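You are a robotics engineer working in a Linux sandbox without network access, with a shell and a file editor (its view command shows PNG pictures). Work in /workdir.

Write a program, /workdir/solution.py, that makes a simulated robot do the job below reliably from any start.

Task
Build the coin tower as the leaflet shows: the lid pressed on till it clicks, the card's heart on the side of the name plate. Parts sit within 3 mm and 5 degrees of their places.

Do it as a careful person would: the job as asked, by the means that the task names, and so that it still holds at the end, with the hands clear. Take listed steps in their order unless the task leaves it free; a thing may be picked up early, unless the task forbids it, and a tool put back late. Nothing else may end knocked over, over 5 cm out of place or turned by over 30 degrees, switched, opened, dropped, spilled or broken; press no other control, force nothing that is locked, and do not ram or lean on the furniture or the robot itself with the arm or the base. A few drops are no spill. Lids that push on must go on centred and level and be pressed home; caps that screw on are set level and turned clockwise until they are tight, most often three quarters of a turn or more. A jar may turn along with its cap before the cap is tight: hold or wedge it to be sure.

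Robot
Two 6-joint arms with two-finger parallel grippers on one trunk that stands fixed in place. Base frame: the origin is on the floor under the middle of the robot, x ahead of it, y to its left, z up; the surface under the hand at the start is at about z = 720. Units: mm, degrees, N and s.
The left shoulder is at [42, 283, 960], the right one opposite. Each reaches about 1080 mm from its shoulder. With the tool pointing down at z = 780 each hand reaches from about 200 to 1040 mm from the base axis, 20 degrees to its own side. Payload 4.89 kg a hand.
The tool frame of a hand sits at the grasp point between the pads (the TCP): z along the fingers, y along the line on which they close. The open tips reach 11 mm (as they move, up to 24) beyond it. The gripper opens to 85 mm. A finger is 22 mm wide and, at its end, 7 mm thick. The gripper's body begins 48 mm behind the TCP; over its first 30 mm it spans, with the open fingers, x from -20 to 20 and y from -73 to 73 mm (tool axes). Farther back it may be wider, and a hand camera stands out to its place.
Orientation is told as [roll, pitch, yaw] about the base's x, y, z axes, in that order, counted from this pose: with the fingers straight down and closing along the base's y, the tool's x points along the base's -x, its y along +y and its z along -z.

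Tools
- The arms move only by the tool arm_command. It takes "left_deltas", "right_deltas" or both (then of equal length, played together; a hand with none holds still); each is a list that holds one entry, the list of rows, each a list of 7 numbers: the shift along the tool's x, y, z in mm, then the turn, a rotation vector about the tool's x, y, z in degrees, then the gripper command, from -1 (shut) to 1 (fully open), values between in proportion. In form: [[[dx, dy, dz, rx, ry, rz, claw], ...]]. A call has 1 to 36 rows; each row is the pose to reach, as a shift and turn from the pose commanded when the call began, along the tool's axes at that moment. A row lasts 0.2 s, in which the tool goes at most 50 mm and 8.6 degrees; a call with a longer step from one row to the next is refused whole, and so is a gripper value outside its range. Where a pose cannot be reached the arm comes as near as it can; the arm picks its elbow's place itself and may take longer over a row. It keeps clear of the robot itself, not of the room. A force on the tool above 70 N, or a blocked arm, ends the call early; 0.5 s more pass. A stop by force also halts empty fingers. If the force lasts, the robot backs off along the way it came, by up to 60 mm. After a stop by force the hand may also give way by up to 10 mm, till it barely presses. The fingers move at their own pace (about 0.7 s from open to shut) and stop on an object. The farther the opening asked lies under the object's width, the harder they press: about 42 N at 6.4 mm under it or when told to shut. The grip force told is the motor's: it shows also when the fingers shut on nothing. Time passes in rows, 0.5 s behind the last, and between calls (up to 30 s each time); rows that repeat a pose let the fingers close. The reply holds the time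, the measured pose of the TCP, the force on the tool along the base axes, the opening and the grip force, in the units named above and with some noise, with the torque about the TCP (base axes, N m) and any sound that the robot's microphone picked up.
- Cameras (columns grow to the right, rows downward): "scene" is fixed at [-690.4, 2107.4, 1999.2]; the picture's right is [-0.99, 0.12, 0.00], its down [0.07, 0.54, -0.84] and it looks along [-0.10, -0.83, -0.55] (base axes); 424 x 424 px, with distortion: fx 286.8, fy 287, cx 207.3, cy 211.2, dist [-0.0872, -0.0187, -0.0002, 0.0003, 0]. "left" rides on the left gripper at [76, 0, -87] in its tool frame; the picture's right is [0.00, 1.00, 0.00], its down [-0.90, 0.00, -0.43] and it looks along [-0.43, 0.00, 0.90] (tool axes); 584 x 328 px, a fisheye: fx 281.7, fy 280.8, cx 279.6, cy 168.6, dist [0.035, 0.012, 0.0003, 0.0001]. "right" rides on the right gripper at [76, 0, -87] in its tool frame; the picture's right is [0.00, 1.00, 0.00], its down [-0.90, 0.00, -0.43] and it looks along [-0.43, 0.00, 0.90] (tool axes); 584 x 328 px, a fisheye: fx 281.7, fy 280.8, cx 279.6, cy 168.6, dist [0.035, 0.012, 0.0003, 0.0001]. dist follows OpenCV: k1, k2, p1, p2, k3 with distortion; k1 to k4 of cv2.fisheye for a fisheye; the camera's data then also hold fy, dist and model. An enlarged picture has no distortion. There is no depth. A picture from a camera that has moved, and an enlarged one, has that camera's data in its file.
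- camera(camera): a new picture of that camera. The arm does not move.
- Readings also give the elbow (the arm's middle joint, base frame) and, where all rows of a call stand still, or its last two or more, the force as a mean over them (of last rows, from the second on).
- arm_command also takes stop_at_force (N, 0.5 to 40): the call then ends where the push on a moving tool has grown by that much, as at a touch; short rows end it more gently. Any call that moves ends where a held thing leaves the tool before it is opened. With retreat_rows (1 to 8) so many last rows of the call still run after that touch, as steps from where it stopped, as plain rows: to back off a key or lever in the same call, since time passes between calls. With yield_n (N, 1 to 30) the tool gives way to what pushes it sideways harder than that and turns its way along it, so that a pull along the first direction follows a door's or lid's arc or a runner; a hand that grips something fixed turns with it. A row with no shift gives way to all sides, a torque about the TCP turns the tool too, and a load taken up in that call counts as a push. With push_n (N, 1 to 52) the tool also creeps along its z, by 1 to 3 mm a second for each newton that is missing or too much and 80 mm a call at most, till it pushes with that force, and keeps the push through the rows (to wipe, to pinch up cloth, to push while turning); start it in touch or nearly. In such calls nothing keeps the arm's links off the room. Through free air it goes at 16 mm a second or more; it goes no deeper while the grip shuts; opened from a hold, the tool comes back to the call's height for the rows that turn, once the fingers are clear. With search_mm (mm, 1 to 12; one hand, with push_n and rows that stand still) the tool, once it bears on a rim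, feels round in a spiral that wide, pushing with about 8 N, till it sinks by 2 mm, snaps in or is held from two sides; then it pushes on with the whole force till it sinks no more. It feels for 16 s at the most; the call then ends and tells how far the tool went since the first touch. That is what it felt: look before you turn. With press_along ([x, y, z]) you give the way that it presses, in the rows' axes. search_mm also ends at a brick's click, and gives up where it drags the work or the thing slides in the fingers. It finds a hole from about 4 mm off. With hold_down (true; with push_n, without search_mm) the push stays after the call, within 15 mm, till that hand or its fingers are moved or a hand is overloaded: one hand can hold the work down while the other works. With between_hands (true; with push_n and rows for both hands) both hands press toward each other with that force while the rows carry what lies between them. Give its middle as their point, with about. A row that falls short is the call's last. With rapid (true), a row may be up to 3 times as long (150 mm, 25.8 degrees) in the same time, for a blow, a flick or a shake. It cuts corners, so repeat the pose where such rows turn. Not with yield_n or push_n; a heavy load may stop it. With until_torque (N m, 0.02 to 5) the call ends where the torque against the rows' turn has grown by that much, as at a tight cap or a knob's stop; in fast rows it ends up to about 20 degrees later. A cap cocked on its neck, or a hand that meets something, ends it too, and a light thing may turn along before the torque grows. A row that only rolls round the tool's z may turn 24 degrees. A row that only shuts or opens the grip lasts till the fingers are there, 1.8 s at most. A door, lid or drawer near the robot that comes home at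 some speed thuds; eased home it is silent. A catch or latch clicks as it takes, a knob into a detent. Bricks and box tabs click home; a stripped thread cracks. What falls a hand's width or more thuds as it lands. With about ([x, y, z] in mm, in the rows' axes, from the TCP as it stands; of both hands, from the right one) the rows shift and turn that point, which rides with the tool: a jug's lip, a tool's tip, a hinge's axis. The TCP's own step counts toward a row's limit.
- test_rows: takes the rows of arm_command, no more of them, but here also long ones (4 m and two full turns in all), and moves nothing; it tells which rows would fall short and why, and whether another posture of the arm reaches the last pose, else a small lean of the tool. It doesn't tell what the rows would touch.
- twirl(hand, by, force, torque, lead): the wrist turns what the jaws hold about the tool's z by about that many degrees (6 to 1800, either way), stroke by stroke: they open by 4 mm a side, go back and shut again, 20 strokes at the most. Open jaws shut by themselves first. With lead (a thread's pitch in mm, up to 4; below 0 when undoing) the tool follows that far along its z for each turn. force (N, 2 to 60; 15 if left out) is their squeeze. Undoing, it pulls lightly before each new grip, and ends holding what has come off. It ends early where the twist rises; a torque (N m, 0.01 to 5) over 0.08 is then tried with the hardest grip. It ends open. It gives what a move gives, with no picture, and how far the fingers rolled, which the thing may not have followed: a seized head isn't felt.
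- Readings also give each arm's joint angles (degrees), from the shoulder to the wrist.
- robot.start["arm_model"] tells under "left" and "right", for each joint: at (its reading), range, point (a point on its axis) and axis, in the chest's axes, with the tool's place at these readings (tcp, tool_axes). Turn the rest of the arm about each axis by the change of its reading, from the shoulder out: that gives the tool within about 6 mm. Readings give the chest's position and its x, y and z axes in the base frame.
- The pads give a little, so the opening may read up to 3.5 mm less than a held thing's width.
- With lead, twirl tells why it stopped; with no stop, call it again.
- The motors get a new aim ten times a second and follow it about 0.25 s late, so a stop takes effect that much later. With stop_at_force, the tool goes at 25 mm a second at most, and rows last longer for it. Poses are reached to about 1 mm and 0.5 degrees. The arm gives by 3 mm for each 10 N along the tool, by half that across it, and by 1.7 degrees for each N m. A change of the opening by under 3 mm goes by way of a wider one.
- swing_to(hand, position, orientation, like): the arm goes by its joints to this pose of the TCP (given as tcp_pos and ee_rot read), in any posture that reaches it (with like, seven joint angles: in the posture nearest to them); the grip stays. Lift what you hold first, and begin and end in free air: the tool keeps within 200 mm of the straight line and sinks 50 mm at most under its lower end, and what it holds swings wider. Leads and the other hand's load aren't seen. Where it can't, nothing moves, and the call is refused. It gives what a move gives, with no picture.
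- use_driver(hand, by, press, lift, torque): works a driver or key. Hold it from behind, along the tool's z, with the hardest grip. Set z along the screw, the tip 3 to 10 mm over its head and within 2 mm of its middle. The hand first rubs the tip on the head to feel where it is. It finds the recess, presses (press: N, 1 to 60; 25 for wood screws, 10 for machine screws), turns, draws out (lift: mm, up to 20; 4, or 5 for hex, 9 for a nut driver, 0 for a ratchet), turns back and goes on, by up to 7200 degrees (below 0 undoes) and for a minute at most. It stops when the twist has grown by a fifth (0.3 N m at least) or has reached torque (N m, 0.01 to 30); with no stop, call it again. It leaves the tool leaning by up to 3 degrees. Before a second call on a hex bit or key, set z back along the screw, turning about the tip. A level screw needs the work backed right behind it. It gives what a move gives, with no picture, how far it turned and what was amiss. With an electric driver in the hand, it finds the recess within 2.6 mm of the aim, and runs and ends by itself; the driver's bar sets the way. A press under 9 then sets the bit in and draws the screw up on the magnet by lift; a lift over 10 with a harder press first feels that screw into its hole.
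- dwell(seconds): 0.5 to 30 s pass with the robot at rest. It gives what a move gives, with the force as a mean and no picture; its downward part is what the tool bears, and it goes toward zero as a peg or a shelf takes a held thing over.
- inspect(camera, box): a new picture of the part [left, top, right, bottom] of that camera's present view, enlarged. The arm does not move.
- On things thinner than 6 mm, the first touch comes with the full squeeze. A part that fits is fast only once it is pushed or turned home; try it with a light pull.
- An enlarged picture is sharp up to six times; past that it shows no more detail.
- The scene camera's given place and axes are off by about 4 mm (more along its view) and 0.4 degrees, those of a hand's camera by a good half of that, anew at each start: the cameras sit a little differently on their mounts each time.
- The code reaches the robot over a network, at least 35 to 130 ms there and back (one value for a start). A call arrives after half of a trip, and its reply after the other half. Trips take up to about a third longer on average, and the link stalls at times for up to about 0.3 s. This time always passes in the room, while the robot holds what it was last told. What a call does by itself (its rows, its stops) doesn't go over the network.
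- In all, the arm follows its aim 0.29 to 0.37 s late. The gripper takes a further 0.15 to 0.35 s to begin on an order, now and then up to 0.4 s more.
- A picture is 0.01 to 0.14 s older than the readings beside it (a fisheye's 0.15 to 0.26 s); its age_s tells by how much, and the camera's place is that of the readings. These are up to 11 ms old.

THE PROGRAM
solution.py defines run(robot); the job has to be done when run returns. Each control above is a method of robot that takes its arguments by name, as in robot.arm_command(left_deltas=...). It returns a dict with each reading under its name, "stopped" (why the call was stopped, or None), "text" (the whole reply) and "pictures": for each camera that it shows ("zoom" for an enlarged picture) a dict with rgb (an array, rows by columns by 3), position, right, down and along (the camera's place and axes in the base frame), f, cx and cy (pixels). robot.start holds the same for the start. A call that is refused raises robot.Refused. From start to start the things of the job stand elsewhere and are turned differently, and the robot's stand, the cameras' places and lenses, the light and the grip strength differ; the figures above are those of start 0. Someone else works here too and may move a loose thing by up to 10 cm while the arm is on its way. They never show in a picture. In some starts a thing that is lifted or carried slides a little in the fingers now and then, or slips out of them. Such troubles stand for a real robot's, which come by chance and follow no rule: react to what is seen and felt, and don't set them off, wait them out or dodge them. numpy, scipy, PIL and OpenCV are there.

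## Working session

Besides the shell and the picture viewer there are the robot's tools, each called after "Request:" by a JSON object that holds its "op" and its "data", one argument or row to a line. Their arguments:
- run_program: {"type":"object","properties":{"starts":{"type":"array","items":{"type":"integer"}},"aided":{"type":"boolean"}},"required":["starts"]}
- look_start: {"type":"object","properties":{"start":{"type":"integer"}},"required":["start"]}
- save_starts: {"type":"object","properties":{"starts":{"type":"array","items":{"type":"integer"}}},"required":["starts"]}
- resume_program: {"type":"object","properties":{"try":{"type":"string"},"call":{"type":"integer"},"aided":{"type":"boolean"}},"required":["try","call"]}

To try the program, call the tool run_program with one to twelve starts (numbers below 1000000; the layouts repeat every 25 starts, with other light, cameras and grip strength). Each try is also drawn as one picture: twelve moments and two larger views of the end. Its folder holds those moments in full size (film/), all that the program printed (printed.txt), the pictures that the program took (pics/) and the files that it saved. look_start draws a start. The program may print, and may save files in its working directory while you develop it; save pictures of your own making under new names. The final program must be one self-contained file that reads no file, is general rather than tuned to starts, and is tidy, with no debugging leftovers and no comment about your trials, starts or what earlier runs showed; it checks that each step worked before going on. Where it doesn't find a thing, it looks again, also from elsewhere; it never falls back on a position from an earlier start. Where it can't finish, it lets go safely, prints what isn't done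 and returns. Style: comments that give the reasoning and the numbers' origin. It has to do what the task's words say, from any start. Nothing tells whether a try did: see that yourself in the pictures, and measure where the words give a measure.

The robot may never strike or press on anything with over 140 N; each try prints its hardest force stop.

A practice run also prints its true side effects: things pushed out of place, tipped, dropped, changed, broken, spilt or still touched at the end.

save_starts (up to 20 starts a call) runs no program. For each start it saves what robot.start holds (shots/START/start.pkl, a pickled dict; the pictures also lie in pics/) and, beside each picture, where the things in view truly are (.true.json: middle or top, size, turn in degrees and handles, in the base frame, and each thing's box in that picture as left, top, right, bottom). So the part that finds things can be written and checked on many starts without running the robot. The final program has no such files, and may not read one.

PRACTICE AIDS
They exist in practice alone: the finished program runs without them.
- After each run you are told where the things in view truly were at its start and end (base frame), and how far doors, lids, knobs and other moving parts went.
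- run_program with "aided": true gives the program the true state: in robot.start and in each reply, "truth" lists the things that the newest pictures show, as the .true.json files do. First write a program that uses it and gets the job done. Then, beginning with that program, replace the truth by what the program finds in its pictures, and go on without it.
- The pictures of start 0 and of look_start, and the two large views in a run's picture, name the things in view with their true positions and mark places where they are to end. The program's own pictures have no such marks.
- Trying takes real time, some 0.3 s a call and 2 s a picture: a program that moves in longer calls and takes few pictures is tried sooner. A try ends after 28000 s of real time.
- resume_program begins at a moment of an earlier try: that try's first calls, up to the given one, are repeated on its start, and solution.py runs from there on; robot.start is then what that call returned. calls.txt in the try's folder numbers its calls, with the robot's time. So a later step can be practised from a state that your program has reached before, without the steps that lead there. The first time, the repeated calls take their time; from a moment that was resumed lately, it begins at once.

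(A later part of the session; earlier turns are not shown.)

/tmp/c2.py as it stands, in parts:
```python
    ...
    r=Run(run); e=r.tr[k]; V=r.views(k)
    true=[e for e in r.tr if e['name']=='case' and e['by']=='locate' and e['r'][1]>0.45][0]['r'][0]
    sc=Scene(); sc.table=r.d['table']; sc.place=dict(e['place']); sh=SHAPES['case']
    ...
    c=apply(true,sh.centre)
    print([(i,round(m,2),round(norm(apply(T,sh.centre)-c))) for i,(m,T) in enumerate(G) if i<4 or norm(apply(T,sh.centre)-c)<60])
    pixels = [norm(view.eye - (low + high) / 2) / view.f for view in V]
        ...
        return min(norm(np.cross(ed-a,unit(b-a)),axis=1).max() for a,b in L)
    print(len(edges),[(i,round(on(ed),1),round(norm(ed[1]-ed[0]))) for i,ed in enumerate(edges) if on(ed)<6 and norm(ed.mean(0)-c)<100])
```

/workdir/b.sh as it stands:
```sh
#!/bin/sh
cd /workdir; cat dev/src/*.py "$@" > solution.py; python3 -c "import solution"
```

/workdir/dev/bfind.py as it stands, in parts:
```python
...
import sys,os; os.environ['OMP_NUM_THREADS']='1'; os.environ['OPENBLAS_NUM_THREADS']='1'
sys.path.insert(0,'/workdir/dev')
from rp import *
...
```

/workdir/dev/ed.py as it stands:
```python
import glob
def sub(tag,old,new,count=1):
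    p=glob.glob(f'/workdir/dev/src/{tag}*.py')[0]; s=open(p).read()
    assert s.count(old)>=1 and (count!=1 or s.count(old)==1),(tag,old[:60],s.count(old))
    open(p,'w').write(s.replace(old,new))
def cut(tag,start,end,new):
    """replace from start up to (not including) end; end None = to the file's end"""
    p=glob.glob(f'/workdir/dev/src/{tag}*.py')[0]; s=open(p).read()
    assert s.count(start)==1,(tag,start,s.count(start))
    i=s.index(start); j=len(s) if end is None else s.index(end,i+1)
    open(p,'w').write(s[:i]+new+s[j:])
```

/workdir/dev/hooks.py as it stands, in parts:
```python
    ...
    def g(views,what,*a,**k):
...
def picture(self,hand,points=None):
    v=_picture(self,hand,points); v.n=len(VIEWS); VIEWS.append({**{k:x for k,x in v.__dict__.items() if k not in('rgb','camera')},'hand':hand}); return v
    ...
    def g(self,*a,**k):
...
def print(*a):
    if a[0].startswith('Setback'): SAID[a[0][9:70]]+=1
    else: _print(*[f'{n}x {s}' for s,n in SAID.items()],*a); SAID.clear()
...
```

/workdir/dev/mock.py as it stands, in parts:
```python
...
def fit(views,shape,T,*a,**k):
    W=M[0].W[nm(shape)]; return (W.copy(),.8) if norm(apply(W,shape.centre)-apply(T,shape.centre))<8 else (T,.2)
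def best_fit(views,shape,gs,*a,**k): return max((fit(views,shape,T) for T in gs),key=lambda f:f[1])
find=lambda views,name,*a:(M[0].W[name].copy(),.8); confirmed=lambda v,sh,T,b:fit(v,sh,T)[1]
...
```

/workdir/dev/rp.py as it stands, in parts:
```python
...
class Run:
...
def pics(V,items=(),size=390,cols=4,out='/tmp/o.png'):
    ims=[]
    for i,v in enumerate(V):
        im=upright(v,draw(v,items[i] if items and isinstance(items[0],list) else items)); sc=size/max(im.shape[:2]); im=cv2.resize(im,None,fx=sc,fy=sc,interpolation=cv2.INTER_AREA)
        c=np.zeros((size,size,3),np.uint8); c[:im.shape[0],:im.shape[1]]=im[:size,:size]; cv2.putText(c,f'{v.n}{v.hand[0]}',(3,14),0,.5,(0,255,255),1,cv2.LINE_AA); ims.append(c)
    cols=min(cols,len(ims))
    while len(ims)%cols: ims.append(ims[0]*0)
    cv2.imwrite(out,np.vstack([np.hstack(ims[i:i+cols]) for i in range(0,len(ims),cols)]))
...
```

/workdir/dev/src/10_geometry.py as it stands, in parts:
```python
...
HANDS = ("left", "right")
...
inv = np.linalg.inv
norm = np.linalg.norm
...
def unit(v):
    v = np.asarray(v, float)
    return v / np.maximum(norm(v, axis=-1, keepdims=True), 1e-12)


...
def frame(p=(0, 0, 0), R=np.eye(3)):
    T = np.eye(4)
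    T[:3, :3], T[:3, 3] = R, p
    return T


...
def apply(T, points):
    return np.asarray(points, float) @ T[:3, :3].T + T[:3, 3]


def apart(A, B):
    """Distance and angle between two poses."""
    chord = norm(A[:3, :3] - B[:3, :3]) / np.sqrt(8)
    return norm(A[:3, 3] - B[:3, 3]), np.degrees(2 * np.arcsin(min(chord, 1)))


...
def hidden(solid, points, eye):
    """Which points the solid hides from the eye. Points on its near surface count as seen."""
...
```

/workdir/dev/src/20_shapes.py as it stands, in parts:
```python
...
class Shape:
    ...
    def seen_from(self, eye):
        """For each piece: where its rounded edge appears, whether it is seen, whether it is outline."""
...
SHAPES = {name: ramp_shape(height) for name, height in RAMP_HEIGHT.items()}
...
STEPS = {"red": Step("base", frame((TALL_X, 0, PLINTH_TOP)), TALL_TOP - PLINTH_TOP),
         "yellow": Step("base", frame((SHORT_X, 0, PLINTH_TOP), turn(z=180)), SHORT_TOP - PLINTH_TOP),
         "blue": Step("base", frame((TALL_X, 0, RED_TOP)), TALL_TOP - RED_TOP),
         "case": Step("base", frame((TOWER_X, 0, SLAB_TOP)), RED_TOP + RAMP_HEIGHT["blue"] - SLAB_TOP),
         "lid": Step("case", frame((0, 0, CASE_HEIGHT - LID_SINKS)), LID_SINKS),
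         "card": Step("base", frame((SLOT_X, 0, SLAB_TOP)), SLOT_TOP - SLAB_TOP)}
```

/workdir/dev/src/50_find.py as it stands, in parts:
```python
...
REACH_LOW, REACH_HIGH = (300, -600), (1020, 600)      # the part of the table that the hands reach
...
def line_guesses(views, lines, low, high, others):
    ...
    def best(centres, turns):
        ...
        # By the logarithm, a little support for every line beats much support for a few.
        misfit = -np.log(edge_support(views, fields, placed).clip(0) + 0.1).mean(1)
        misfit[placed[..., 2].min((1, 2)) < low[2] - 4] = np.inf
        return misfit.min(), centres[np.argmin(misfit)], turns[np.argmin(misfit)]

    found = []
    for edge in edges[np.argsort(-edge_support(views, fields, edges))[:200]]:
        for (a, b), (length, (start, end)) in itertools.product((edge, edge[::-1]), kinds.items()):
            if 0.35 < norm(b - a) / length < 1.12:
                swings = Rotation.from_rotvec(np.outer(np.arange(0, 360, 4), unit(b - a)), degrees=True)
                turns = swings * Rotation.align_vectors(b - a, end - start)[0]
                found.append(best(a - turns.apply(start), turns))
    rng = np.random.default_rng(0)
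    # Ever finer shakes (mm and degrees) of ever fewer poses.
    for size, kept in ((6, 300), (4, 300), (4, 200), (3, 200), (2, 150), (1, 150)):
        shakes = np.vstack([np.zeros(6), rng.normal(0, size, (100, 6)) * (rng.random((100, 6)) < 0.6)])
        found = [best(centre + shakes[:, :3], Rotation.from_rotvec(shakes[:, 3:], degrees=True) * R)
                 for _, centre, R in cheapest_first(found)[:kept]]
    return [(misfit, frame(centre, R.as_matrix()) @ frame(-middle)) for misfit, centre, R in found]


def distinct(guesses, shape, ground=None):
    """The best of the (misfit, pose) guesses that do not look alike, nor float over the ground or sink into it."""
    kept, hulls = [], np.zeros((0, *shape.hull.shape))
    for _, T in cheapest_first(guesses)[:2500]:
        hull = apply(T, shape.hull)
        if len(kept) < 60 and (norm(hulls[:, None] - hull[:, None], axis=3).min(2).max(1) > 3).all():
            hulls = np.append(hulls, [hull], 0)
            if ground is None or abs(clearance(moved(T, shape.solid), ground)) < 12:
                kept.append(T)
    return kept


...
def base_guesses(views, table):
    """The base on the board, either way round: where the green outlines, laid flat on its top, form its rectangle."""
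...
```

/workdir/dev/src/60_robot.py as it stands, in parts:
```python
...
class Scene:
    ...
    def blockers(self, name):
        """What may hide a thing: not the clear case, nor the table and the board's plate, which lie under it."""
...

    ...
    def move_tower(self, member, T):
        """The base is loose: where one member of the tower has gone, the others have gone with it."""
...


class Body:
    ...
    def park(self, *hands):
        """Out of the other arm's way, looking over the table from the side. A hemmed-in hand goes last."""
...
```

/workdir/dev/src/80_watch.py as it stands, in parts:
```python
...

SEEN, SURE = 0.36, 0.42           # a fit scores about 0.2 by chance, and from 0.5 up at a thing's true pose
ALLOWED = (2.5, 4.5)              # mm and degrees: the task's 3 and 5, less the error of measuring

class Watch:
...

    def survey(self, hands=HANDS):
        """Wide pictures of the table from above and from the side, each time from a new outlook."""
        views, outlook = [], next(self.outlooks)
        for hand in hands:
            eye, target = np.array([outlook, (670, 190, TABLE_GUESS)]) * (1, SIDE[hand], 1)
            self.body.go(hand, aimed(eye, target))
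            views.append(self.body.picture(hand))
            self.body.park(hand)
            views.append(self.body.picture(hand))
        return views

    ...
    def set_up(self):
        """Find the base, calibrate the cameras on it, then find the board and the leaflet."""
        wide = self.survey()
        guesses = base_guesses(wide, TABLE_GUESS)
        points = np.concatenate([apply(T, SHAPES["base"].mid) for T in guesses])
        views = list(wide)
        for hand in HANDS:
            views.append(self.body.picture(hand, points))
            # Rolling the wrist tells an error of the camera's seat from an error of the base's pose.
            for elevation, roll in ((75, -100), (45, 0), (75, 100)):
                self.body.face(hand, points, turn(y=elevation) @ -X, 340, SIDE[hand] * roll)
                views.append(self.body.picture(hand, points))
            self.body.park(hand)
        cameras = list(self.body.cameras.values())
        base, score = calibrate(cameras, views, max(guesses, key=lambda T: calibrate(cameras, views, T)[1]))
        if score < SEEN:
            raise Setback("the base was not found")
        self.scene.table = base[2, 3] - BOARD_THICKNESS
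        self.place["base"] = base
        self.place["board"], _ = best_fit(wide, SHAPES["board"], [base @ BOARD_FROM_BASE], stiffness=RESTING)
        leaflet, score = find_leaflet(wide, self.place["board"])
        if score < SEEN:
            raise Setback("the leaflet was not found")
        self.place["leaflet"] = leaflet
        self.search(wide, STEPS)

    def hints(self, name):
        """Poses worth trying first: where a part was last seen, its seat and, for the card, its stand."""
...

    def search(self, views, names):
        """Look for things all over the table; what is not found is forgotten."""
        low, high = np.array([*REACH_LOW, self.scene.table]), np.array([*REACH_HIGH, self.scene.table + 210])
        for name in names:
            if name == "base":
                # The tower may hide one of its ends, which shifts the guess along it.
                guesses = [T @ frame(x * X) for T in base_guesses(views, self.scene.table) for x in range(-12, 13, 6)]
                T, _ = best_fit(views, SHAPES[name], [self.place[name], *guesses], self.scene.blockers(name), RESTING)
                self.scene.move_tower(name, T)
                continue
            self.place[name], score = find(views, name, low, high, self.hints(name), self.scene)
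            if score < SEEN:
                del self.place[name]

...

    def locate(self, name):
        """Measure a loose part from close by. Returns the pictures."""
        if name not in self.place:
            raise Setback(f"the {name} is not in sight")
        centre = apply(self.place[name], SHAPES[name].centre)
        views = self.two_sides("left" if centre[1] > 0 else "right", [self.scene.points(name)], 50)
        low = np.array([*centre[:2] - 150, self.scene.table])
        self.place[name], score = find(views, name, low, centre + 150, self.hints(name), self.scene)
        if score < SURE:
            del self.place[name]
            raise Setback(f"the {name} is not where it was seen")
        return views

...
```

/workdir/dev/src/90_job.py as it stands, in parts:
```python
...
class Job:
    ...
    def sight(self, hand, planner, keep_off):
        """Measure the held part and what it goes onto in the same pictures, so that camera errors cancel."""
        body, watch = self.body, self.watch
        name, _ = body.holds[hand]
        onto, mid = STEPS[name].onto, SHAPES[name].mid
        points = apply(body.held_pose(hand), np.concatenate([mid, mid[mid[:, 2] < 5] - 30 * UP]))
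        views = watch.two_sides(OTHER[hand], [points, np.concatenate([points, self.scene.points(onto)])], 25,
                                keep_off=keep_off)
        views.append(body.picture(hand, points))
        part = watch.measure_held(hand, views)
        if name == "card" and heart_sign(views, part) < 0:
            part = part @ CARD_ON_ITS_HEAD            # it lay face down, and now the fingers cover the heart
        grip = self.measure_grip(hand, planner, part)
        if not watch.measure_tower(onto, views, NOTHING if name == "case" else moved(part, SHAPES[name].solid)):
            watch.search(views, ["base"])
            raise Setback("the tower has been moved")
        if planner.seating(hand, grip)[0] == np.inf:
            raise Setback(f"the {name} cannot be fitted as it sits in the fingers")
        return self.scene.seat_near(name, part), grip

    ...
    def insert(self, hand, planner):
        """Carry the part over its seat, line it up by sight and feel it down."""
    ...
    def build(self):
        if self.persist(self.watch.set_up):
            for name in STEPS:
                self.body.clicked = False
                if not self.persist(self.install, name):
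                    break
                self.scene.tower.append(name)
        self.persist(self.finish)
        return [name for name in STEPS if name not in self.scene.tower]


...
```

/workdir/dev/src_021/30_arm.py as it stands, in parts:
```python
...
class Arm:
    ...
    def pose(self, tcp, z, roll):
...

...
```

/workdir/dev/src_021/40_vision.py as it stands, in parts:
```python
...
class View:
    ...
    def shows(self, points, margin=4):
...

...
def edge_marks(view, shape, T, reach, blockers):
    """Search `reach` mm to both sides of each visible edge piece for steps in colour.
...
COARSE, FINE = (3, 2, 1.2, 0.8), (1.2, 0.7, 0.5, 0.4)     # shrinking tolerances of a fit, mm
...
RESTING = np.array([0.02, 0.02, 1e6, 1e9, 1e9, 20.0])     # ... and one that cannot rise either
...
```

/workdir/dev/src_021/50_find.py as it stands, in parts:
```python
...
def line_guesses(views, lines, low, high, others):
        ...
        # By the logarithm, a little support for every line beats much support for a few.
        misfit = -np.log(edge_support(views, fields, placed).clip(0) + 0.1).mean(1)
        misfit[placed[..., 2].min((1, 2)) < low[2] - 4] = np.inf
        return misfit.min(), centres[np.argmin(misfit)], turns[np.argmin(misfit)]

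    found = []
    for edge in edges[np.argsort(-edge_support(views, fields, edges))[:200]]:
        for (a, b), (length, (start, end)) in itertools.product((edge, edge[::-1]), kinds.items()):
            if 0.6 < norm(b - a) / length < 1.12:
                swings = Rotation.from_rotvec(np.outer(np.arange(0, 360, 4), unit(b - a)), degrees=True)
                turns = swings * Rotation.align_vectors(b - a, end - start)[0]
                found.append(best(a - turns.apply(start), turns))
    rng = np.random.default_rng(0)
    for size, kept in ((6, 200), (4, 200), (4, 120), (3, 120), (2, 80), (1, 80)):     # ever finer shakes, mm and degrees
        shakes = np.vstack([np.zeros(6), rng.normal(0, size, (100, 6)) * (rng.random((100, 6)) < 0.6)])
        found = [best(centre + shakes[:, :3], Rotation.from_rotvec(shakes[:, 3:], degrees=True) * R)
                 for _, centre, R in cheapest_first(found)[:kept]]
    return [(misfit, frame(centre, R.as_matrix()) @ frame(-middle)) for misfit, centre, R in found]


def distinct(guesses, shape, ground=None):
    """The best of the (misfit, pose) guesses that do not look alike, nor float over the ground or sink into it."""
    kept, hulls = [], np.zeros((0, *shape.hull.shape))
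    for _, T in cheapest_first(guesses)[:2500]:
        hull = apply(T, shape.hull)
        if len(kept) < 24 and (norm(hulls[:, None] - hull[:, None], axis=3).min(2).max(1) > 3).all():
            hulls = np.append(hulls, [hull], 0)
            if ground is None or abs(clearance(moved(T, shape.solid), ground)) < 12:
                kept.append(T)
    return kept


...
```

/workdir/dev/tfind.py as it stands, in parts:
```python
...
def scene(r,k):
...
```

```bash
cd /workdir; cat > /tmp/e5.py <<'EOF'
import sys; sys.path.insert(0,'/workdir/dev')
from ed import *
sub('50','''                found.append(best(a - turns.apply(start), turns))
''','''                # An edge that breaks off may be any stretch of the line.
                found += [best(a - slide * unit(b - a) - turns.apply(start), turns)
                          for slide in np.arange(0, max(length - norm(b - a), 0) + 6, 10)]
''')
EOF
python3 /tmp/e5.py; (time python3 dev/bfind.py) > /tmp/b1.txt 2>&1; cat /tmp/b1.txt
```

```text
Still running in the background as job /tmp/bash_jobs.1000/2300f8737fa0 (pid 7697).
```

```bash
cd /workdir; cat /tmp/b1.txt; sed -i "s/for run,k in .*/for run,k in (('022_start103',15),('022_start115',5),('016_start13',134),('016_start5',5),('021_start124',5)):/; s/true=\[e for e in r.tr if/true=[e for e in r.tr[k:] if/; s/round(m,2)/round(float(m),2)/; s/round(on(ed),1)/round(float(on(ed)),1)/; s/-c)<60\])/-c)<25][:12])/" /tmp/c2.py; python3 /tmp/c2.py
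```

```text
016_start11 149 card 0.43 0.44 88
016_start13 134 case 0.65 0.38 149
016_start5 5 case 0.55 0.37 528
020_start115 5 case 0.65 0.37 472
021_start120 92 card 0.68 0.44 438
022_start103 15 case 0.6 0.42 501
022_start115 5 case 0.66 0.34 466
148 bad 7 mean time 8.49381943208784 max 16.439324891000012

real	10m50.925s
user	21m6.138s
sys	0m2.818s
022_start103 15 true score 0.5970550266217348 found 0.41756348115258857 ground 0.3380513639402247 -3.5644033927383703
[(0, 0.71, 494), (1, 0.77, 140), (2, 0.79, 412), (3, 0.81, 494)]
true misfit 0.3426810983178829 [39. 73. 50. 83. 43. 57. 70. 95. 76. 63. 27. 95.]
39 []
022_start115 5 true score 0.663272327692089 found 0.3575900593572489 ground -1.3113597380320812 1.7450537924275364
[(0, 0.35, 468), (1, 0.35, 459), (2, 0.35, 469), (3, 0.35, 468)]
true misfit 0.8432144137078108 [ 21.  -3. 216.  85.  66.  47.  35.  45.   8.  51.   2.  31.]
119 [(19, 3.2, 113), (20, 3.8, 112), (21, 4.6, 112), (40, 4.5, 70)]Traceback (most recent call last):
  File "/tmp/c2.py", line 8, in <module>
    low,high,hints=e['a']
    ^^^^^^^^^^^^^^
ValueError: too many values to unpack (expected 3)
```

```bash
cd /workdir; cat > /tmp/e6.py <<'EOF'
import sys; sys.path.insert(0,'/workdir/dev')
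from ed import *
sub('50','''                # An edge that breaks off may be any stretch of the line.
                found += [best(a - slide * unit(b - a) - turns.apply(start), turns)
                          for slide in np.arange(0, max(length - norm(b - a), 0) + 6, 10)]
''','''                found.append(best(a - turns.apply(start), turns))
''')
sub('50','if 0.35 < norm(b - a) / length < 1.12:','if 0.6 < norm(b - a) / length < 1.12:')
sub('50','((6, 300), (4, 300), (4, 200), (3, 200), (2, 150), (1, 150))','((6, 200), (4, 200), (4, 120), (3, 120), (2, 80), (1, 80))')
sub('50','if len(kept) < 60 and','if len(kept) < 24 and')
sub('80','''SEEN, SURE = 0.36, 0.42           # a fit scores about 0.2 by chance, and from 0.5 up at a thing's true pose
''','''# A fit scores about 0.2 by chance and mostly over 0.5 at a thing's true pose. In wide pictures, though,
# wood grain or the edges of a box can score up to 0.45.
SEEN, SURE_NEARBY, SURE_FROM_AFAR = 0.36, 0.42, 0.47
''')
sub('80','if score < SURE:','if score < SURE_NEARBY:')
cut('80','    def search(self, views, names):','    def locate(self, name):','''    def search(self, views, name):
        """Look for a thing all over the table and forget it if it is not found. Returns the score."""
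        if name == "base":
            # The tower may hide one of its ends, which shifts the guess along it.
            guesses = [T @ frame(x * X) for T in base_guesses(views, self.scene.table) for x in range(-12, 13, 6)]
            T, score = best_fit(views, SHAPES[name], [self.place[name], *guesses], self.scene.blockers(name), RESTING)
            self.scene.move_tower(name, T)
            return score
        low, high = np.array([*REACH_LOW, self.scene.table]), np.array([*REACH_HIGH, self.scene.table + 210])
        self.place[name], score = find(views, name, low, high, self.hints(name), self.scene)
        if score < SEEN:
            del self.place[name]
        return score

    def take_stock(self, doubted):
        """Park the hands, check that the loose things are still where they were, and search for any in doubt."""
        self.body.park(*HANDS)
        views = [self.body.picture(hand) for hand in HANDS]
        loose = ["base"] + [name for name in STEPS if name not in self.scene.tower]
        lost = [name for name in loose if name == doubted or name not in self.place
                or fit(views, SHAPES[name], self.place[name], COARSE, self.scene.blockers(name))[1] < SURE_FROM_AFAR]
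        for _ in range(3):                            # worth a few more looks: what is overlooked may be knocked over
            views = self.survey() if lost else []
            lost = [name for name in lost if self.search(views, name) < SURE_FROM_AFAR]

''')
sub('80','''        self.search(wide, STEPS)
''','''        for name in STEPS:
            self.search(wide, name)
''')
sub('80','def survey(self, hands=HANDS):','def survey(self):')
sub('80','for hand in hands:','for hand in HANDS:')
sub('90','watch.search(views, ["base"])','watch.search(views, "base")')
EOF
python3 /tmp/e6.py; grep -n "survey(" dev/src/*.py; awk 'length>120{print FILENAME": "FNR": "length}' dev/src/*.py; ./b.sh dev/hooks.py; timeout 550 python3 dev/mock.py 2>&1 | tail -4
```

```text
dev/src/80_watch.py:18:    def survey(self):
dev/src/80_watch.py:42:        wide = self.survey()
dev/src/80_watch.py:95:            views = self.survey() if lost else []
14 None 0 t617 pics 106 cpu 17
15 None 0 t628 pics 110 cpu 21
17 None 0 t584 pics 106 cpu 19
18 None 0 t656 pics 110 cpu 21
```

Request:
{"op": "run_program", "data": {
  "starts": [200,201,202,203,204,205,206,207,208,209,210,211]
}}

```text
start 200: the program ran to its end; ended at 786 s after 266 calls; force stops 0; side effects: none; picture: runs/023_start200/film.png
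truly, at the start (base frame, mm): red coin ramp middle [427.0, 30.0, 732.0], turned -168.0 degrees; yellow coin ramp middle [567.0, -296.0, 769.0], turned -13.0 degrees; blue coin ramp middle [669.0, 261.0, 732.0], turned 90.0 degrees; clear case middle [503.0, 166.0, 799.0], turned 88.0 degrees; heart card middle [650.0, -345.0, 782.0], turned -84.0 degrees; slotted lid middle [617.0, -438.0, 735.0], turned 178.0 degrees; coin tower base middle [555.0, -110.0, 798.0], turned -90.0 degrees; grey job board middle [620.0, -110.0, 736.0], turned -90.0 degrees; coin tower leaflet middle [896.0, -177.0, 853.0], turned -94.0 degrees
truly, at the end (base frame, mm): red coin ramp middle [555.0, -38.0, 784.0], turned -90.0 degrees; yellow coin ramp middle [555.0, -82.0, 799.0], turned 90.0 degrees; blue coin ramp middle [556.0, -38.0, 837.0], turned -90.0 degrees; clear case middle [555.0, -59.0, 821.0], turned 90.0 degrees; heart card middle [557.0, -175.0, 804.0], turned -90.0 degrees; slotted lid middle [555.0, -59.0, 893.0], turned -90.0 degrees
truly, parts that move: brown mailer left lid wing turns from 90 (shut) to 0 (open) degrees: 0 at the start, 0 to 0 on the way, 0 at the end; brown mailer left outer wall turns from 90 (shut) to 0 (open) degrees: -0 at the start, -0 to -0 on the way, -0 at the end; brown mailer left inner wall turns from 90 (shut) to 0 (open) degrees: 0 at the start, 0 to 0 on the way, 0 at the end
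The coin tower is built.
red 70.0 yel blu cas lid car[1.2 2.8] cpu 77

start 201: the program ran to its end; ended at 966 s after 320 calls; force stops 0; side effects: none; picture: runs/023_start201/film.png
truly, at the start (base frame, mm): red coin ramp middle [483.0, -15.0, 732.0], turned -156.0 degrees; yellow coin ramp middle [641.0, -277.0, 769.0], turned -50.0 degrees; blue coin ramp middle [590.0, 159.0, 762.0], turned -144.0 degrees; clear case middle [597.0, 396.0, 742.0], turned -170.0 degrees; heart card middle [700.0, -245.0, 782.0], turned -84.0 degrees; slotted lid middle [740.0, -90.0, 741.0], turned -97.0 degrees; coin tower base middle [605.0, -10.0, 798.0], turned -90.0 degrees; grey job board middle [670.0, -10.0, 736.0], turned -90.0 degrees; coin tower leaflet middle [915.0, -6.0, 853.0], turned -90.0 degrees
truly, at the end (base frame, mm): red coin ramp middle [605.0, 62.0, 784.0], turned -90.0 degrees; yellow coin ramp middle [605.0, 18.0, 799.0], turned 90.0 degrees; blue coin ramp middle [605.0, 62.0, 837.0], turned -90.0 degrees; clear case middle [605.0, 40.0, 821.0], turned 90.0 degrees; heart card middle [603.0, -76.0, 804.0], turned -90.0 degrees; slotted lid middle [605.0, 40.0, 892.0], turned -90.0 degrees
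truly, parts that move: brown mailer front wall turns from 90 (shut) to 0 (open) degrees: 0 at the start, 0 to 0 on the way, 0 at the end; brown mailer left inner wall turns from 90 (shut) to 0 (open) degrees: 0 at the start, 0 to 0 on the way, 0 at the end
1x the yellow slipped out of the fingers. The coin tower is built.
100.2 red pass yel blu pass cas lid[1.5 1.4] car[1.0 2.4] cpu 88

start 202: the program ran to its end; ended at 936 s after 314 calls; force stops 0; side effects: none; picture: runs/023_start202/film.png
truly, at the start (base frame, mm): red coin ramp middle [626.0, 164.0, 754.0], turned 173.0 degrees; yellow coin ramp middle [811.0, -224.0, 769.0], turned -17.0 degrees; blue coin ramp middle [868.0, 246.0, 762.0], turned -17.0 degrees; clear case middle [790.0, -104.0, 799.0], turned 72.0 degrees; heart card middle [750.0, -245.0, 782.0], turned -84.0 degrees; slotted lid middle [526.0, -148.0, 729.0], turned 105.0 degrees; coin tower base middle [655.0, -10.0, 798.0], turned -90.0 degrees; grey job board middle [720.0, -10.0, 736.0], turned -90.0 degrees; coin tower leaflet middle [1008.0, -31.0, 853.0], turned -90.0 degrees
truly, at the end (base frame, mm): red coin ramp middle [655.0, 62.0, 784.0], turned -90.0 degrees; yellow coin ramp middle [655.0, 18.0, 799.0], turned 90.0 degrees; blue coin ramp middle [655.0, 62.0, 837.0], turned -90.0 degrees; clear case middle [655.0, 40.0, 821.0], turned 90.0 degrees; heart card middle [655.0, -76.0, 804.0], turned -90.0 degrees; slotted lid middle [656.0, 40.0, 893.0], turned -90.0 degrees
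1x the fingers missed the lid. 1x the card does not sit in its place. The coin tower is built.
red yel blu cas lid car[2.8 3.0] car car cpu 89

start 203: the program ran to its end; ended at 778 s after 263 calls; force stops 0; side effects: none; picture: runs/023_start203/film.png
truly, at the start (base frame, mm): red coin ramp middle [679.0, 254.0, 754.0], turned 81.0 degrees; yellow coin ramp middle [597.0, -197.0, 769.0], turned 94.0 degrees; blue coin ramp middle [721.0, -110.0, 762.0], turned 39.0 degrees; clear case middle [728.0, 382.0, 799.0], turned -53.0 degrees; heart card middle [650.0, -145.0, 782.0], turned -84.0 degrees; slotted lid middle [433.0, -140.0, 736.0], turned -26.0 degrees; coin tower base middle [555.0, 90.0, 798.0], turned -90.0 degrees; coin tower leaflet middle [879.0, 79.0, 853.0], turned -94.0 degrees; grey job board middle [620.0, 90.0, 736.0], turned -90.0 degrees
truly, at the end (base frame, mm): red coin ramp middle [556.0, 162.0, 784.0], turned -89.0 degrees; yellow coin ramp middle [555.0, 118.0, 799.0], turned 90.0 degrees; blue coin ramp middle [555.0, 162.0, 837.0], turned -90.0 degrees; clear case middle [555.0, 140.0, 821.0], turned 90.0 degrees; heart card middle [555.0, 24.0, 804.0], turned -90.0 degrees; slotted lid middle [555.0, 140.0, 892.0], turned -90.0 degrees
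The coin tower is built.
red yel blu cas lid car cpu 77

start 204: the program ran to its end; ended at 1035 s after 326 calls; force stops 0; side effects: none; picture: runs/023_start204/film.png
truly, at the start (base frame, mm): red coin ramp middle [808.0, 98.0, 754.0], turned -27.0 degrees; yellow coin ramp middle [684.0, -260.0, 769.0], turned 124.0 degrees; blue coin ramp middle [532.0, 200.0, 735.0], turned 87.0 degrees; clear case middle [635.0, 380.0, 742.0], turned -179.0 degrees; heart card middle [750.0, -245.0, 782.0], turned -84.0 degrees; slotted lid middle [761.0, -85.0, 741.0], turned -114.0 degrees; coin tower base middle [655.0, -10.0, 798.0], turned -90.0 degrees; grey job board middle [720.0, -10.0, 736.0], turned -90.0 degrees
truly, at the end (base frame, mm): red coin ramp middle [655.0, 62.0, 784.0], turned -89.0 degrees; yellow coin ramp middle [655.0, 18.0, 799.0], turned 90.0 degrees; blue coin ramp middle [655.0, 61.0, 837.0], turned -90.0 degrees; clear case middle [655.0, 40.0, 821.0], turned 90.0 degrees; heart card middle [655.0, -76.0, 804.0], turned -90.0 degrees; slotted lid middle [655.0, 40.0, 893.0], turned -90.0 degrees
truly, parts that move: brown mailer lid turns from 90 (shut) to 0 (open) degrees: -0 at the start, -0 to -0 on the way, -0 at the end; brown mailer tuck flap turns from 90 (shut) to 0 (open) degrees: -0 at the start, -0 to -0 on the way, -0 at the end; brown mailer back wall turns from 90 (shut) to 0 (open) degrees: -0 at the start, -0 to -0 on the way, -0 at the end; brown mailer front wall turns from 90 (shut) to 0 (open) degrees: 0 at the start, 0 to 0 on the way, 0 at the end; brown mailer left outer wall turns from 90 (shut) to 0 (open) degrees: -0 at the start, -0 to -0 on the way, -0 at the end; brown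 mailer left inner wall turns from 90 (shut) to 0 (open) degrees: 0 at the start, 0 to 0 on the way, 0 at the end
1x the card does not sit in its place. The coin tower is built.
red yel pass blu pass cas lid car[9.7 5.3] car car cpu 90

start 205: the program ran to its end; ended at 1031 s after 337 calls; force stops 0; side effects: none; picture: runs/023_start205/film.png
truly, at the start (base frame, mm): red coin ramp middle [878.0, 269.0, 754.0], turned 98.0 degrees; yellow coin ramp middle [665.0, -164.0, 769.0], turned -108.0 degrees; blue coin ramp middle [650.0, 355.0, 762.0], turned 65.0 degrees; clear case middle [772.0, 246.0, 799.0], turned -5.0 degrees; heart card middle [800.0, -195.0, 782.0], turned -84.0 degrees; slotted lid middle [840.0, -40.0, 741.0], turned -97.0 degrees; coin tower base middle [705.0, 40.0, 798.0], turned -90.0 degrees; grey job board middle [770.0, 40.0, 736.0], turned -90.0 degrees
truly, at the end (base frame, mm): red coin ramp middle [706.0, 111.0, 784.0], turned -90.0 degrees; yellow coin ramp middle [706.0, 68.0, 799.0], turned 90.0 degrees; blue coin ramp middle [706.0, 111.0, 837.0], turned -90.0 degrees; clear case middle [706.0, 89.0, 821.0], turned 90.0 degrees; heart card middle [705.0, -26.0, 804.0], turned -90.0 degrees; slotted lid middle [706.0, 89.0, 892.0], turned 90.0 degrees
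truly, parts that move: brown mailer front wall turns from 90 (shut) to 0 (open) degrees: 0 at the start, 0 to 0 on the way, 0 at the end; brown mailer left inner wall turns from 90 (shut) to 0 (open) degrees: 0 at the start, 0 to 0 on the way, 0 at the end
2x the red slipped out of the fingers. 1x the lid slipped out of the fingers. The coin tower is built.
red yel blu cas lid 12.3 car cpu 87

start 206: the program ran to its end; ended at 816 s after 268 calls; force stops 0; side effects: none; picture: runs/023_start206/film.png
truly, at the start (base frame, mm): red coin ramp middle [495.0, 256.0, 735.0], turned 115.0 degrees; yellow coin ramp middle [556.0, -285.0, 769.0], turned -61.0 degrees; blue coin ramp middle [512.0, -24.0, 750.0], turned 22.0 degrees; clear case middle [753.0, 184.0, 799.0], turned -131.0 degrees; heart card middle [700.0, -245.0, 782.0], turned -84.0 degrees; slotted lid middle [769.0, -308.0, 741.0], turned 119.0 degrees; coin tower base middle [605.0, -10.0, 798.0], turned -90.0 degrees; grey job board middle [670.0, -10.0, 736.0], turned -90.0 degrees; coin tower leaflet middle [941.0, 36.0, 853.0], turned -89.0 degrees
truly, at the end (base frame, mm): red coin ramp middle [605.0, 62.0, 784.0], turned -90.0 degrees; yellow coin ramp middle [605.0, 17.0, 799.0], turned 90.0 degrees; blue coin ramp middle [605.0, 62.0, 837.0], turned -90.0 degrees; clear case middle [605.0, 40.0, 821.0], turned -90.0 degrees; heart card middle [603.0, -76.0, 804.0], turned -90.0 degrees; slotted lid middle [605.0, 40.0, 892.0], turned 90.0 degrees
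truly, parts that move: brown mailer left outer wall turns from 90 (shut) to 0 (open) degrees: -0 at the start, -0 to -0 on the way, -0 at the end; brown mailer left inner wall turns from 90 (shut) to 0 (open) degrees: 0 at the start, 0 to 0 on the way, 0 at the end
The coin tower is built.
pass red yel blu cas lid car[0.7 2.0] cpu 76

start 207: the program ran to its end; ended at 1202 s after 411 calls; force stops 0; side effects: none; picture: runs/023_start207/film.png
truly, at the start (base frame, mm): red coin ramp middle [630.0, 352.0, 732.0], turned 99.0 degrees; yellow coin ramp middle [644.0, -295.0, 769.0], turned -58.0 degrees; blue coin ramp middle [696.0, 356.0, 732.0], turned 118.0 degrees; clear case middle [783.0, 77.0, 799.0], turned -37.0 degrees; heart card middle [750.0, -245.0, 782.0], turned -84.0 degrees; slotted lid middle [776.0, -17.0, 741.0], turned -5.0 degrees; coin tower base middle [655.0, -10.0, 798.0], turned -90.0 degrees; grey job board middle [720.0, -10.0, 736.0], turned -90.0 degrees
truly, at the end (base frame, mm): red coin ramp middle [655.0, 62.0, 784.0], turned -90.0 degrees; yellow coin ramp middle [655.0, 18.0, 799.0], turned 89.0 degrees; blue coin ramp middle [655.0, 62.0, 837.0], turned -90.0 degrees; clear case middle [655.0, 40.0, 821.0], turned 90.0 degrees; heart card middle [656.0, -76.0, 804.0], turned -90.0 degrees; slotted lid middle [655.0, 39.0, 893.0], turned 90.0 degrees
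truly, parts that move: brown mailer right outer wall turns from 90 (shut) to 0 (open) degrees: -0 at the start, -0 to -0 on the way, -0 at the end; brown mailer front wall turns from 90 (shut) to 0 (open) degrees: 0 at the start, 0 to 0 on the way, 0 at the end; brown mailer back wall turns from 90 (shut) to 0 (open) degrees: -0 at the start, -0 to -0 on the way, -0 at the end; brown mailer right inner wall turns from 90 (shut) to 0 (open) degrees: 0 at the start, 0 to 0 on the way, 0 at the end; brown mailer left lid wing turns from 90 (shut) to 0 (open) degrees: 0 at the start, 0 to 0 on the way, 0 at the end; brown mailer left inner wall turns from 90 (shut) to 0 (open) degrees: 0 at the start, 0 to 0 on the way, 0 at the end
1x the fingers met something on their way to the lid. 3x the card does not sit in its place. The coin tower is built.
red yel blu cas lid car[8.2 5.9] car[9.2 6.5] 11.9 car[9.3 5.5] car[9.1 5.2] 13.3 car[10.3 4.6] car car[0.7 2.1] cpu 105

start 208: the program ran to its end; ended at 827 s after 272 calls; force stops 0; side effects: none; picture: runs/023_start208/film.png
truly, at the start (base frame, mm): red coin ramp middle [586.0, 235.0, 737.0], turned -95.0 degrees; yellow coin ramp middle [657.0, -422.0, 735.0], turned -3.0 degrees; blue coin ramp middle [458.0, 43.0, 750.0], turned 9.0 degrees; clear case middle [715.0, 133.0, 799.0], turned -112.0 degrees; heart card middle [650.0, -295.0, 782.0], turned -84.0 degrees; slotted lid middle [676.0, -113.0, 741.0], turned -52.0 degrees; coin tower base middle [555.0, -60.0, 798.0], turned -90.0 degrees; grey job board middle [620.0, -60.0, 736.0], turned -90.0 degrees; coin tower leaflet middle [893.0, -63.0, 853.0], turned -97.0 degrees
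truly, at the end (base frame, mm): red coin ramp middle [555.0, 12.0, 784.0], turned -90.0 degrees; yellow coin ramp middle [555.0, -32.0, 799.0], turned 90.0 degrees; blue coin ramp middle [555.0, 11.0, 837.0], turned -90.0 degrees; clear case middle [555.0, -10.0, 821.0], turned 90.0 degrees; heart card middle [555.0, -126.0, 804.0], turned -90.0 degrees; slotted lid middle [555.0, -10.0, 892.0], turned -91.0 degrees
truly, parts that move: brown mailer back wall turns from 90 (shut) to 0 (open) degrees: -0 at the start, -0 to -0 on the way, -0 at the end; brown mailer front wall turns from 90 (shut) to 0 (open) degrees: 0 at the start, 0 to 0 on the way, 0 at the end; brown mailer lid turns from 90 (shut) to 0 (open) degrees: -0 at the start, -0 to -0 on the way, -0 at the end; brown mailer tuck flap turns from 90 (shut) to 0 (open) degrees: -0 at the start, -0 to -0 on the way, -0 at the end; brown mailer left lid wing turns from 90 (shut) to 0 (open) degrees: 0 at the start, 0 to 0 on the way, 0 at the end; brown mailer left outer wall turns from 90 (shut) to 0 (open) degrees: -0 at the start, -0 to -0 on the way, -0 at the end; brown mailer left inner wall turns from 90 (shut) to 0 (open) degrees: 0 at the start, 0 to 0 on the way, 0 at the end
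The coin tower is built.
red pass yel blu cas lid car cpu 79

start 209: the program ran to its end; ended at 924 s after 307 calls; force stops 0; side effects: none; picture: runs/023_start209/film.png
truly, at the start (base frame, mm): red coin ramp middle [501.0, 17.0, 742.0], turned -65.0 degrees; yellow coin ramp middle [498.0, -329.0, 735.0], turned -62.0 degrees; blue coin ramp middle [722.0, 130.0, 762.0], turned -55.0 degrees; clear case middle [535.0, 338.0, 742.0], turned -169.0 degrees; heart card middle [700.0, -295.0, 782.0], turned -84.0 degrees; slotted lid middle [732.0, -54.0, 741.0], turned 143.0 degrees; coin tower base middle [605.0, -60.0, 798.0], turned -90.0 degrees; grey job board middle [670.0, -60.0, 736.0], turned -90.0 degrees
truly, at the end (base frame, mm): red coin ramp middle [606.0, 12.0, 784.0], turned -90.0 degrees; yellow coin ramp middle [605.0, -32.0, 799.0], turned 90.0 degrees; blue coin ramp middle [605.0, 12.0, 837.0], turned -90.0 degrees; clear case middle [605.0, -10.0, 821.0], turned 90.0 degrees; heart card middle [605.0, -126.0, 804.0], turned -90.0 degrees; slotted lid middle [605.0, -10.0, 892.0], turned -90.0 degrees
truly, parts that move: brown mailer left outer wall turns from 90 (shut) to 0 (open) degrees: -0 at the start, -0 to -0 on the way, -0 at the end; brown mailer left inner wall turns from 90 (shut) to 0 (open) degrees: 0 at the start, 0 to 0 on the way, 0 at the end
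1x the yellow has moved. The coin tower is built.
red pass yel blu pass cas lid car cpu 85

start 210: the program ran to its end; ended at 805 s after 270 calls; force stops 0; side effects: none; picture: runs/023_start210/film.png
truly, at the start (base frame, mm): red coin ramp middle [737.0, -28.0, 754.0], turned -84.0 degrees; yellow coin ramp middle [470.0, -295.0, 757.0], turned -68.0 degrees; blue coin ramp middle [417.0, 121.0, 735.0], turned 115.0 degrees; clear case middle [636.0, 240.0, 799.0], turned -131.0 degrees; heart card middle [650.0, -295.0, 782.0], turned -84.0 degrees; slotted lid middle [457.0, -68.0, 732.0], turned 92.0 degrees; coin tower base middle [555.0, -60.0, 798.0], turned -90.0 degrees; grey job board middle [620.0, -60.0, 736.0], turned -90.0 degrees
truly, at the end (base frame, mm): red coin ramp middle [555.0, 12.0, 784.0], turned -91.0 degrees; yellow coin ramp middle [555.0, -32.0, 799.0], turned 90.0 degrees; blue coin ramp middle [555.0, 12.0, 837.0], turned -90.0 degrees; clear case middle [555.0, -10.0, 821.0], turned 90.0 degrees; heart card middle [555.0, -126.0, 804.0], turned -90.0 degrees; slotted lid middle [555.0, -10.0, 893.0], turned 89.0 degrees
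The coin tower is built.
red yel pass blu cas lid car cpu 77

start 211: the program ran to its end; ended at 738 s after 253 calls; force stops 0; side effects: none; picture: runs/023_start211/film.png
truly, at the start (base frame, mm): red coin ramp middle [485.0, 251.0, 754.0], turned 78.0 degrees; yellow coin ramp middle [567.0, -320.0, 757.0], turned 114.0 degrees; blue coin ramp middle [703.0, 25.0, 762.0], turned 4.0 degrees; clear case middle [639.0, 194.0, 799.0], turned 147.0 degrees; heart card middle [650.0, -245.0, 782.0], turned -84.0 degrees; slotted lid middle [425.0, -59.0, 732.0], turned 50.0 degrees; grey job board middle [620.0, -10.0, 736.0], turned -90.0 degrees; coin tower base middle [555.0, -10.0, 798.0], turned -90.0 degrees; coin tower leaflet middle [907.0, 50.0, 853.0], turned -93.0 degrees
truly, at the end (base frame, mm): red coin ramp middle [556.0, 62.0, 784.0], turned -90.0 degrees; yellow coin ramp middle [556.0, 18.0, 799.0], turned 90.0 degrees; blue coin ramp middle [556.0, 62.0, 837.0], turned -90.0 degrees; clear case middle [555.0, 40.0, 821.0], turned 90.0 degrees; heart card middle [555.0, -76.0, 804.0], turned -90.0 degrees; slotted lid middle [555.0, 40.0, 892.0], turned -90.0 degrees
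The coin tower is built.
99.3 red yel blu cas lid car cpu 75
```

```bash
cd /workdir; for s in 204 207; do sed -n '/DONE lid/,$p' runs/023_start$s/log.txt | grep -v "take_stock\|set_fingers\|confirmed" | cut -c1-170 | head -32; echo; done
```

```text
827 DONE lid
847 #81 locate:find card v97-98 0.88 [749.1 -244.9 732.3][-0.1 0.3 -84.2] d [-0.7 -0.5 -0.8][-0.5 0.2 -0.4] 1s
847 PLAN card right w4 [0.0 0.0 87.5][180.0 -0.0 0.0] P
853 #82 grasp:fit card v97-99 0.87  d [0.0 -0.1 -0.0][-0.1 -0.0 0.0] 0s
857   grasp:feel r  w24.0 F[0.0 0.8 0.2] 
862   lift_clear:feel r  w3.9 F[-0.4 0.1 0.7] 
870   insert:feel r rel[-0.6 0.9 22.9][-0.1 0.1 -0.1] w3.9 F[0.5 -1.3 -0.2] 
884 #85 measure_held:best_fit card v101-105 0.81  d [-1.2 -0.8 -1.4][-0.5 -0.2 0.2] 2s
884 #86 measure_tower:best_fit base v101-105 0.62  d [-0.2 -0.3 0.4][0.0 -0.0 0.0] 0s
891   lower:feel r rel[-0.3 -0.1 0.2][0.1 -0.1 0.1] w3.9 F[-1.1 -2.8 7.8] 
897   back_off:feel r  w24.1 F[0.4 0.1 0.4] 
922 #87 measure_tower:best_fit base v106-109 0.59  d [0.0 -0.3 0.3][-0.0 0.0 -0.1] 0s
922 #88 in_place:best_fit card v106-109 0.59  d [3.5 8.7 0.4][4.4 -1.7 -2.6] 0s
922 MISFIT card [9.7 5.3] False
922 SETBACK the card does not sit in its place install
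981 #90 search:find card v112-115 0.69 [654.8 -75.4 756.8][-0.1 0.2 -89.7] d [-3.7 -8.2 3.7][-4.6 1.8 2.7] 2s
993 #91 locate:find card v116-117 0.78 [654.4 -75.3 754.0][-0.1 0.1 -90.2] d [-0.1 -0.4 -2.8][0.0 -0.1 -0.5] 1s
1012 #92 measure_tower:best_fit base v118-121 0.70  d [-0.1 0.3 -0.2][0.0 -0.0 -0.1] 0s
1012 #93 in_place:best_fit card v118-121 0.91  d [0.5 -0.0 0.4][0.2 -0.0 0.6] 0s
1012 MISFIT card [0.8 0.4] True
1030 #94 measure_tower:best_fit base v122-125 0.65  d [-0.0 0.3 0.0][0.0 0.0 -0.0] 0s
1030 #95 in_place:best_fit card v122-125 0.77  d [-0.2 0.8 0.0][0.3 -0.1 -0.6] 0s
1030 MISFIT card [1.1 0.4] True
1030 DONE card

710 DONE lid
723 #81 locate:find card v98-99 0.92 [748.7 -245.4 732.2][0.1 0.1 -84.1] d [-0.6 -0.4 0.4][0.0 0.2 0.4] 1s
723 PLAN card right w4 [0.0 0.0 87.5][0.0 180.0 0.0] P
736 #82 grasp:fit card v98-100 0.78  d [0.0 0.0 -0.0][-0.0 -0.0 -0.0] 0s
740   grasp:feel r  w24.7 F[-0.9 -0.9 0.1] 
745   lift_clear:feel r  w4.1 F[0.0 0.9 0.7] 
752   insert:feel r rel[0.7 -1.0 24.2][0.1 -0.2 -0.1] w4.1 F[0.4 0.6 0.1] 
766 #85 measure_held:best_fit card v102-106 0.71  d [2.3 0.0 1.2][-0.5 -0.4 0.3] 2s
766 #86 measure_tower:best_fit base v102-106 0.64  d [-0.1 -0.2 0.3][-0.0 -0.0 0.2] 0s
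772   lower:feel r rel[0.2 0.5 0.4][0.0 -0.3 0.2] w4.1 F[1.1 0.1 0.4] row 17 (right hand): FORCE
778   back_off:feel r  w24.0 F[0.2 0.2 -0.3] 
806 #87 measure_tower:best_fit base v107-110 0.63  d [-0.0 -0.7 0.1][-0.0 0.0 0.1] 0s
806 #88 in_place:best_fit card v107-110 0.63  d [2.9 7.1 -0.2][5.1 -1.5 -2.4] 0s
806 MISFIT card [8.2 5.9] False
806 SETBACK the card does not sit in its place install
830 #90 search:find card v113-116 0.82 [654.0 -75.5 754.6][1.1 -1.1 -90.0] d [-3.0 -7.8 2.0][-3.7 1.5 2.2] 2s
841 #91 locate:find card v117-118 0.95 [653.9 -76.0 754.4][1.2 -1.0 -90.1] d [0.4 -0.1 -0.2][0.0 0.1 -0.1] 1s
860 #92 measure_tower:best_fit base v119-122 0.57  d [0.2 -0.3 0.4][-0.0 0.0 -0.0] 0s
860 #93 in_place:best_fit card v119-122 0.63  d [2.6 8.7 -0.6][4.4 -1.7 -1.9] 0s
860 MISFIT card [9.2 6.5] False
860 PLAN card right w4 [0.0 0.0 87.5][180.0 -0.0 0.0] P
876 #94 grasp:fit card v117-123 0.94  d [-2.3 -8.7 1.4][-4.4 1.7 2.0] 0s
880   grasp:feel r  w24.0 F[0.3 -0.6 -0.4] 
890   lift_clear:feel r  w4.0 F[0.1 0.0 -0.1] 
898   insert:feel r rel[0.3 1.8 23.2][-0.1 -0.1 0.2] w4.0 F[0.3 -0.1 0.4] 
912 #97 measure_held:best_fit card v125-129 0.72  d [-0.1 -0.4 -1.7][0.2 -0.0 0.0] 2s
912 #98 measure_tower:best_fit base v125-129 0.59  d [-0.0 0.7 -0.5][-0.0 -0.0 -0.1] 1s
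917   lower:feel r rel[0.3 0.5 11.9][0.1 -0.0 -0.2] w4.0 F[-0.2 0.3 0.2] row 9 (right hand): FORCE
925   feel_in:press r  w4.0 F[-2.0 -0.4 6.8] row 35 (right hand): it sank and bears again, or is held from two sides
927   lower:feel r rel[1.1 -0.0 0.2][-0.0 -0.5 0.0] w4.0 F[0.7 -0.8 -0.2] row 9 (right hand): FORCE
933   back_off:feel r  w23.9 F[-0.7 0.3 0.1] 
957 #99 measure_tower:best_fit base v130-133 0.62  d [-0.2 -0.4 0.2][-0.0 0.0 0.2] 0s
```

```bash
cd /workdir; python3 dev/rp.py 023_start207 88 390 4; cat > /tmp/c3.py <<'EOF'
import sys; sys.path.insert(0,'/workdir/dev')
from rp import *
for run,k in (('023_start207',88),('023_start204',88),('023_start207',93)):
    r=Run(run); e=r.tr[k]; V=r.views(k); sh=SHAPES['card']; g,bl=e['a'][:2]
    print(run,[np.round(v.eye-g[0][:3,3]) for v in V[::2]])
    for T in g[:4]:
        A,s=fit(V,sh,T,COARSE,bl); B,s2=fit(V,sh,A,FINE,bl); print(round(s,2),round(s2,2),apart(g[0],B))
EOF
python3 /tmp/c3.py
```

```text
023_start207 [array([-200.,  114.,  210.]), array([ -60., -222.,  211.])]
0.75 0.66 (np.float64(2.1484386731676093), np.float64(3.211545549469888))
0.78 0.66 (np.float64(2.2137984665935067), np.float64(3.235385489974337))
0.77 0.63 (np.float64(7.6433831873040745), np.float64(5.812510101333861))
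0.74 0.66 (np.float64(2.160756149265576), np.float64(3.215538063067734))
023_start204 [array([-199.,  115.,  209.]), array([ -61., -220.,  213.])]
0.74 0.59 (np.float64(9.216055496775638), np.float64(5.29535343415757))
0.73 0.59 (np.float64(9.205553095631386), np.float64(5.296454452180071))
0.74 0.59 (np.float64(9.233494898429754), np.float64(5.303729897063567))
0.74 0.59 (np.float64(9.446275383149402), np.float64(5.418396963225792))
023_start207 [array([-203.,  115.,  213.]), array([ -62., -224.,  212.])]
0.77 0.62 (np.float64(9.19597751856155), np.float64(5.113760908966842))
0.77 0.62 (np.float64(9.185121260839397), np.float64(5.10011468372989))
0.77 0.62 (np.float64(9.168074735962321), np.float64(5.090464726022083))
0.77 0.62 (np.float64(9.201244472189307), np.float64(5.113404502534956))
```

View /tmp/o.png

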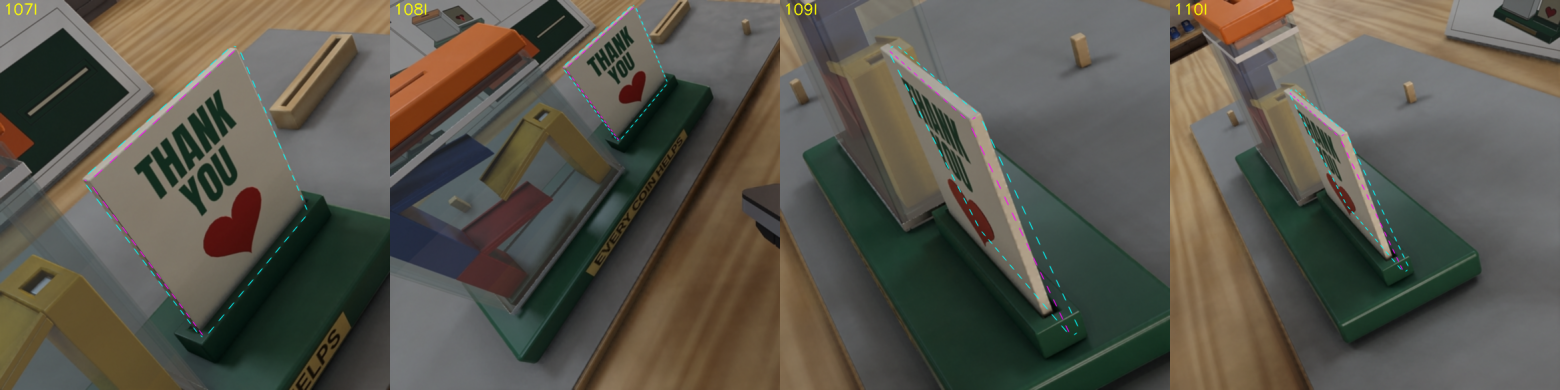

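```bash
cd /workdir; cat > /tmp/c3.py <<'EOF'
import sys; sys.path.insert(0,'/workdir/dev')
from rp import *
for run,k in (('023_start204',88),):
    r=Run(run); e=r.tr[k]; V=r.views(k); sh=SHAPES['card']; g,bl=e['a'][:2]
    T=g[0]
    for tol in (3,2,1.2,.8):
        for v in V:
            m=edge_marks(v,sh,T,2.5*tol,bl); print(v.n,len(m[0]),end='; ')
        T,s=fit(V,sh,T,(tol,),bl); print(s,apart(g[0],T))
    v=V[2]; p,seen,_=sh.seen_from(apply(inv(g[0]),v.eye)); p=apply(g[0],p)[seen]
    print(len(p),v.shows(p).sum(),[(i,int(hidden(bl[i:i+1],p,v.eye).sum())) for i in range(len(bl)) if hidden(bl[i:i+1],p,v.eye).any()],[(i,int(hidden(v.robot_solid[i:i+1],p,v.eye).sum())) for i in range(len(v.robot_solid)) if hidden(v.robot_solid[i:i+1],p,v.eye).any()])
    print(fit(V,sh,g[0],FINE,bl)[1],apart(g[0],fit(V,sh,g[0],FINE,bl)[0]))
    pics(V,[(sh,g[0])],500,2)
EOF
python3 /tmp/c3.py
```

```text
106 60; 107 59; 108 60; 109 60; 0.9019599772155045 (np.float64(4.557322927915162), np.float64(4.0606689149886055))
106 60; 107 59; 108 60; 109 60; 0.8539644648424194 (np.float64(6.683530569331329), np.float64(5.506123897763838))
106 60; 107 59; 108 60; 109 60; 0.7766315636956779 (np.float64(8.25135586076533), np.float64(5.5034286084046204))
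106 60; 107 59; 108 60; 109 60; 0.7391978354627702 (np.float64(9.489505649365363), np.float64(5.600180290601622))
78 78 [(0, 1), (4, 18)] []
0.9099364891339374 (np.float64(0.7450212743059851), np.float64(0.12977418832998985))
```

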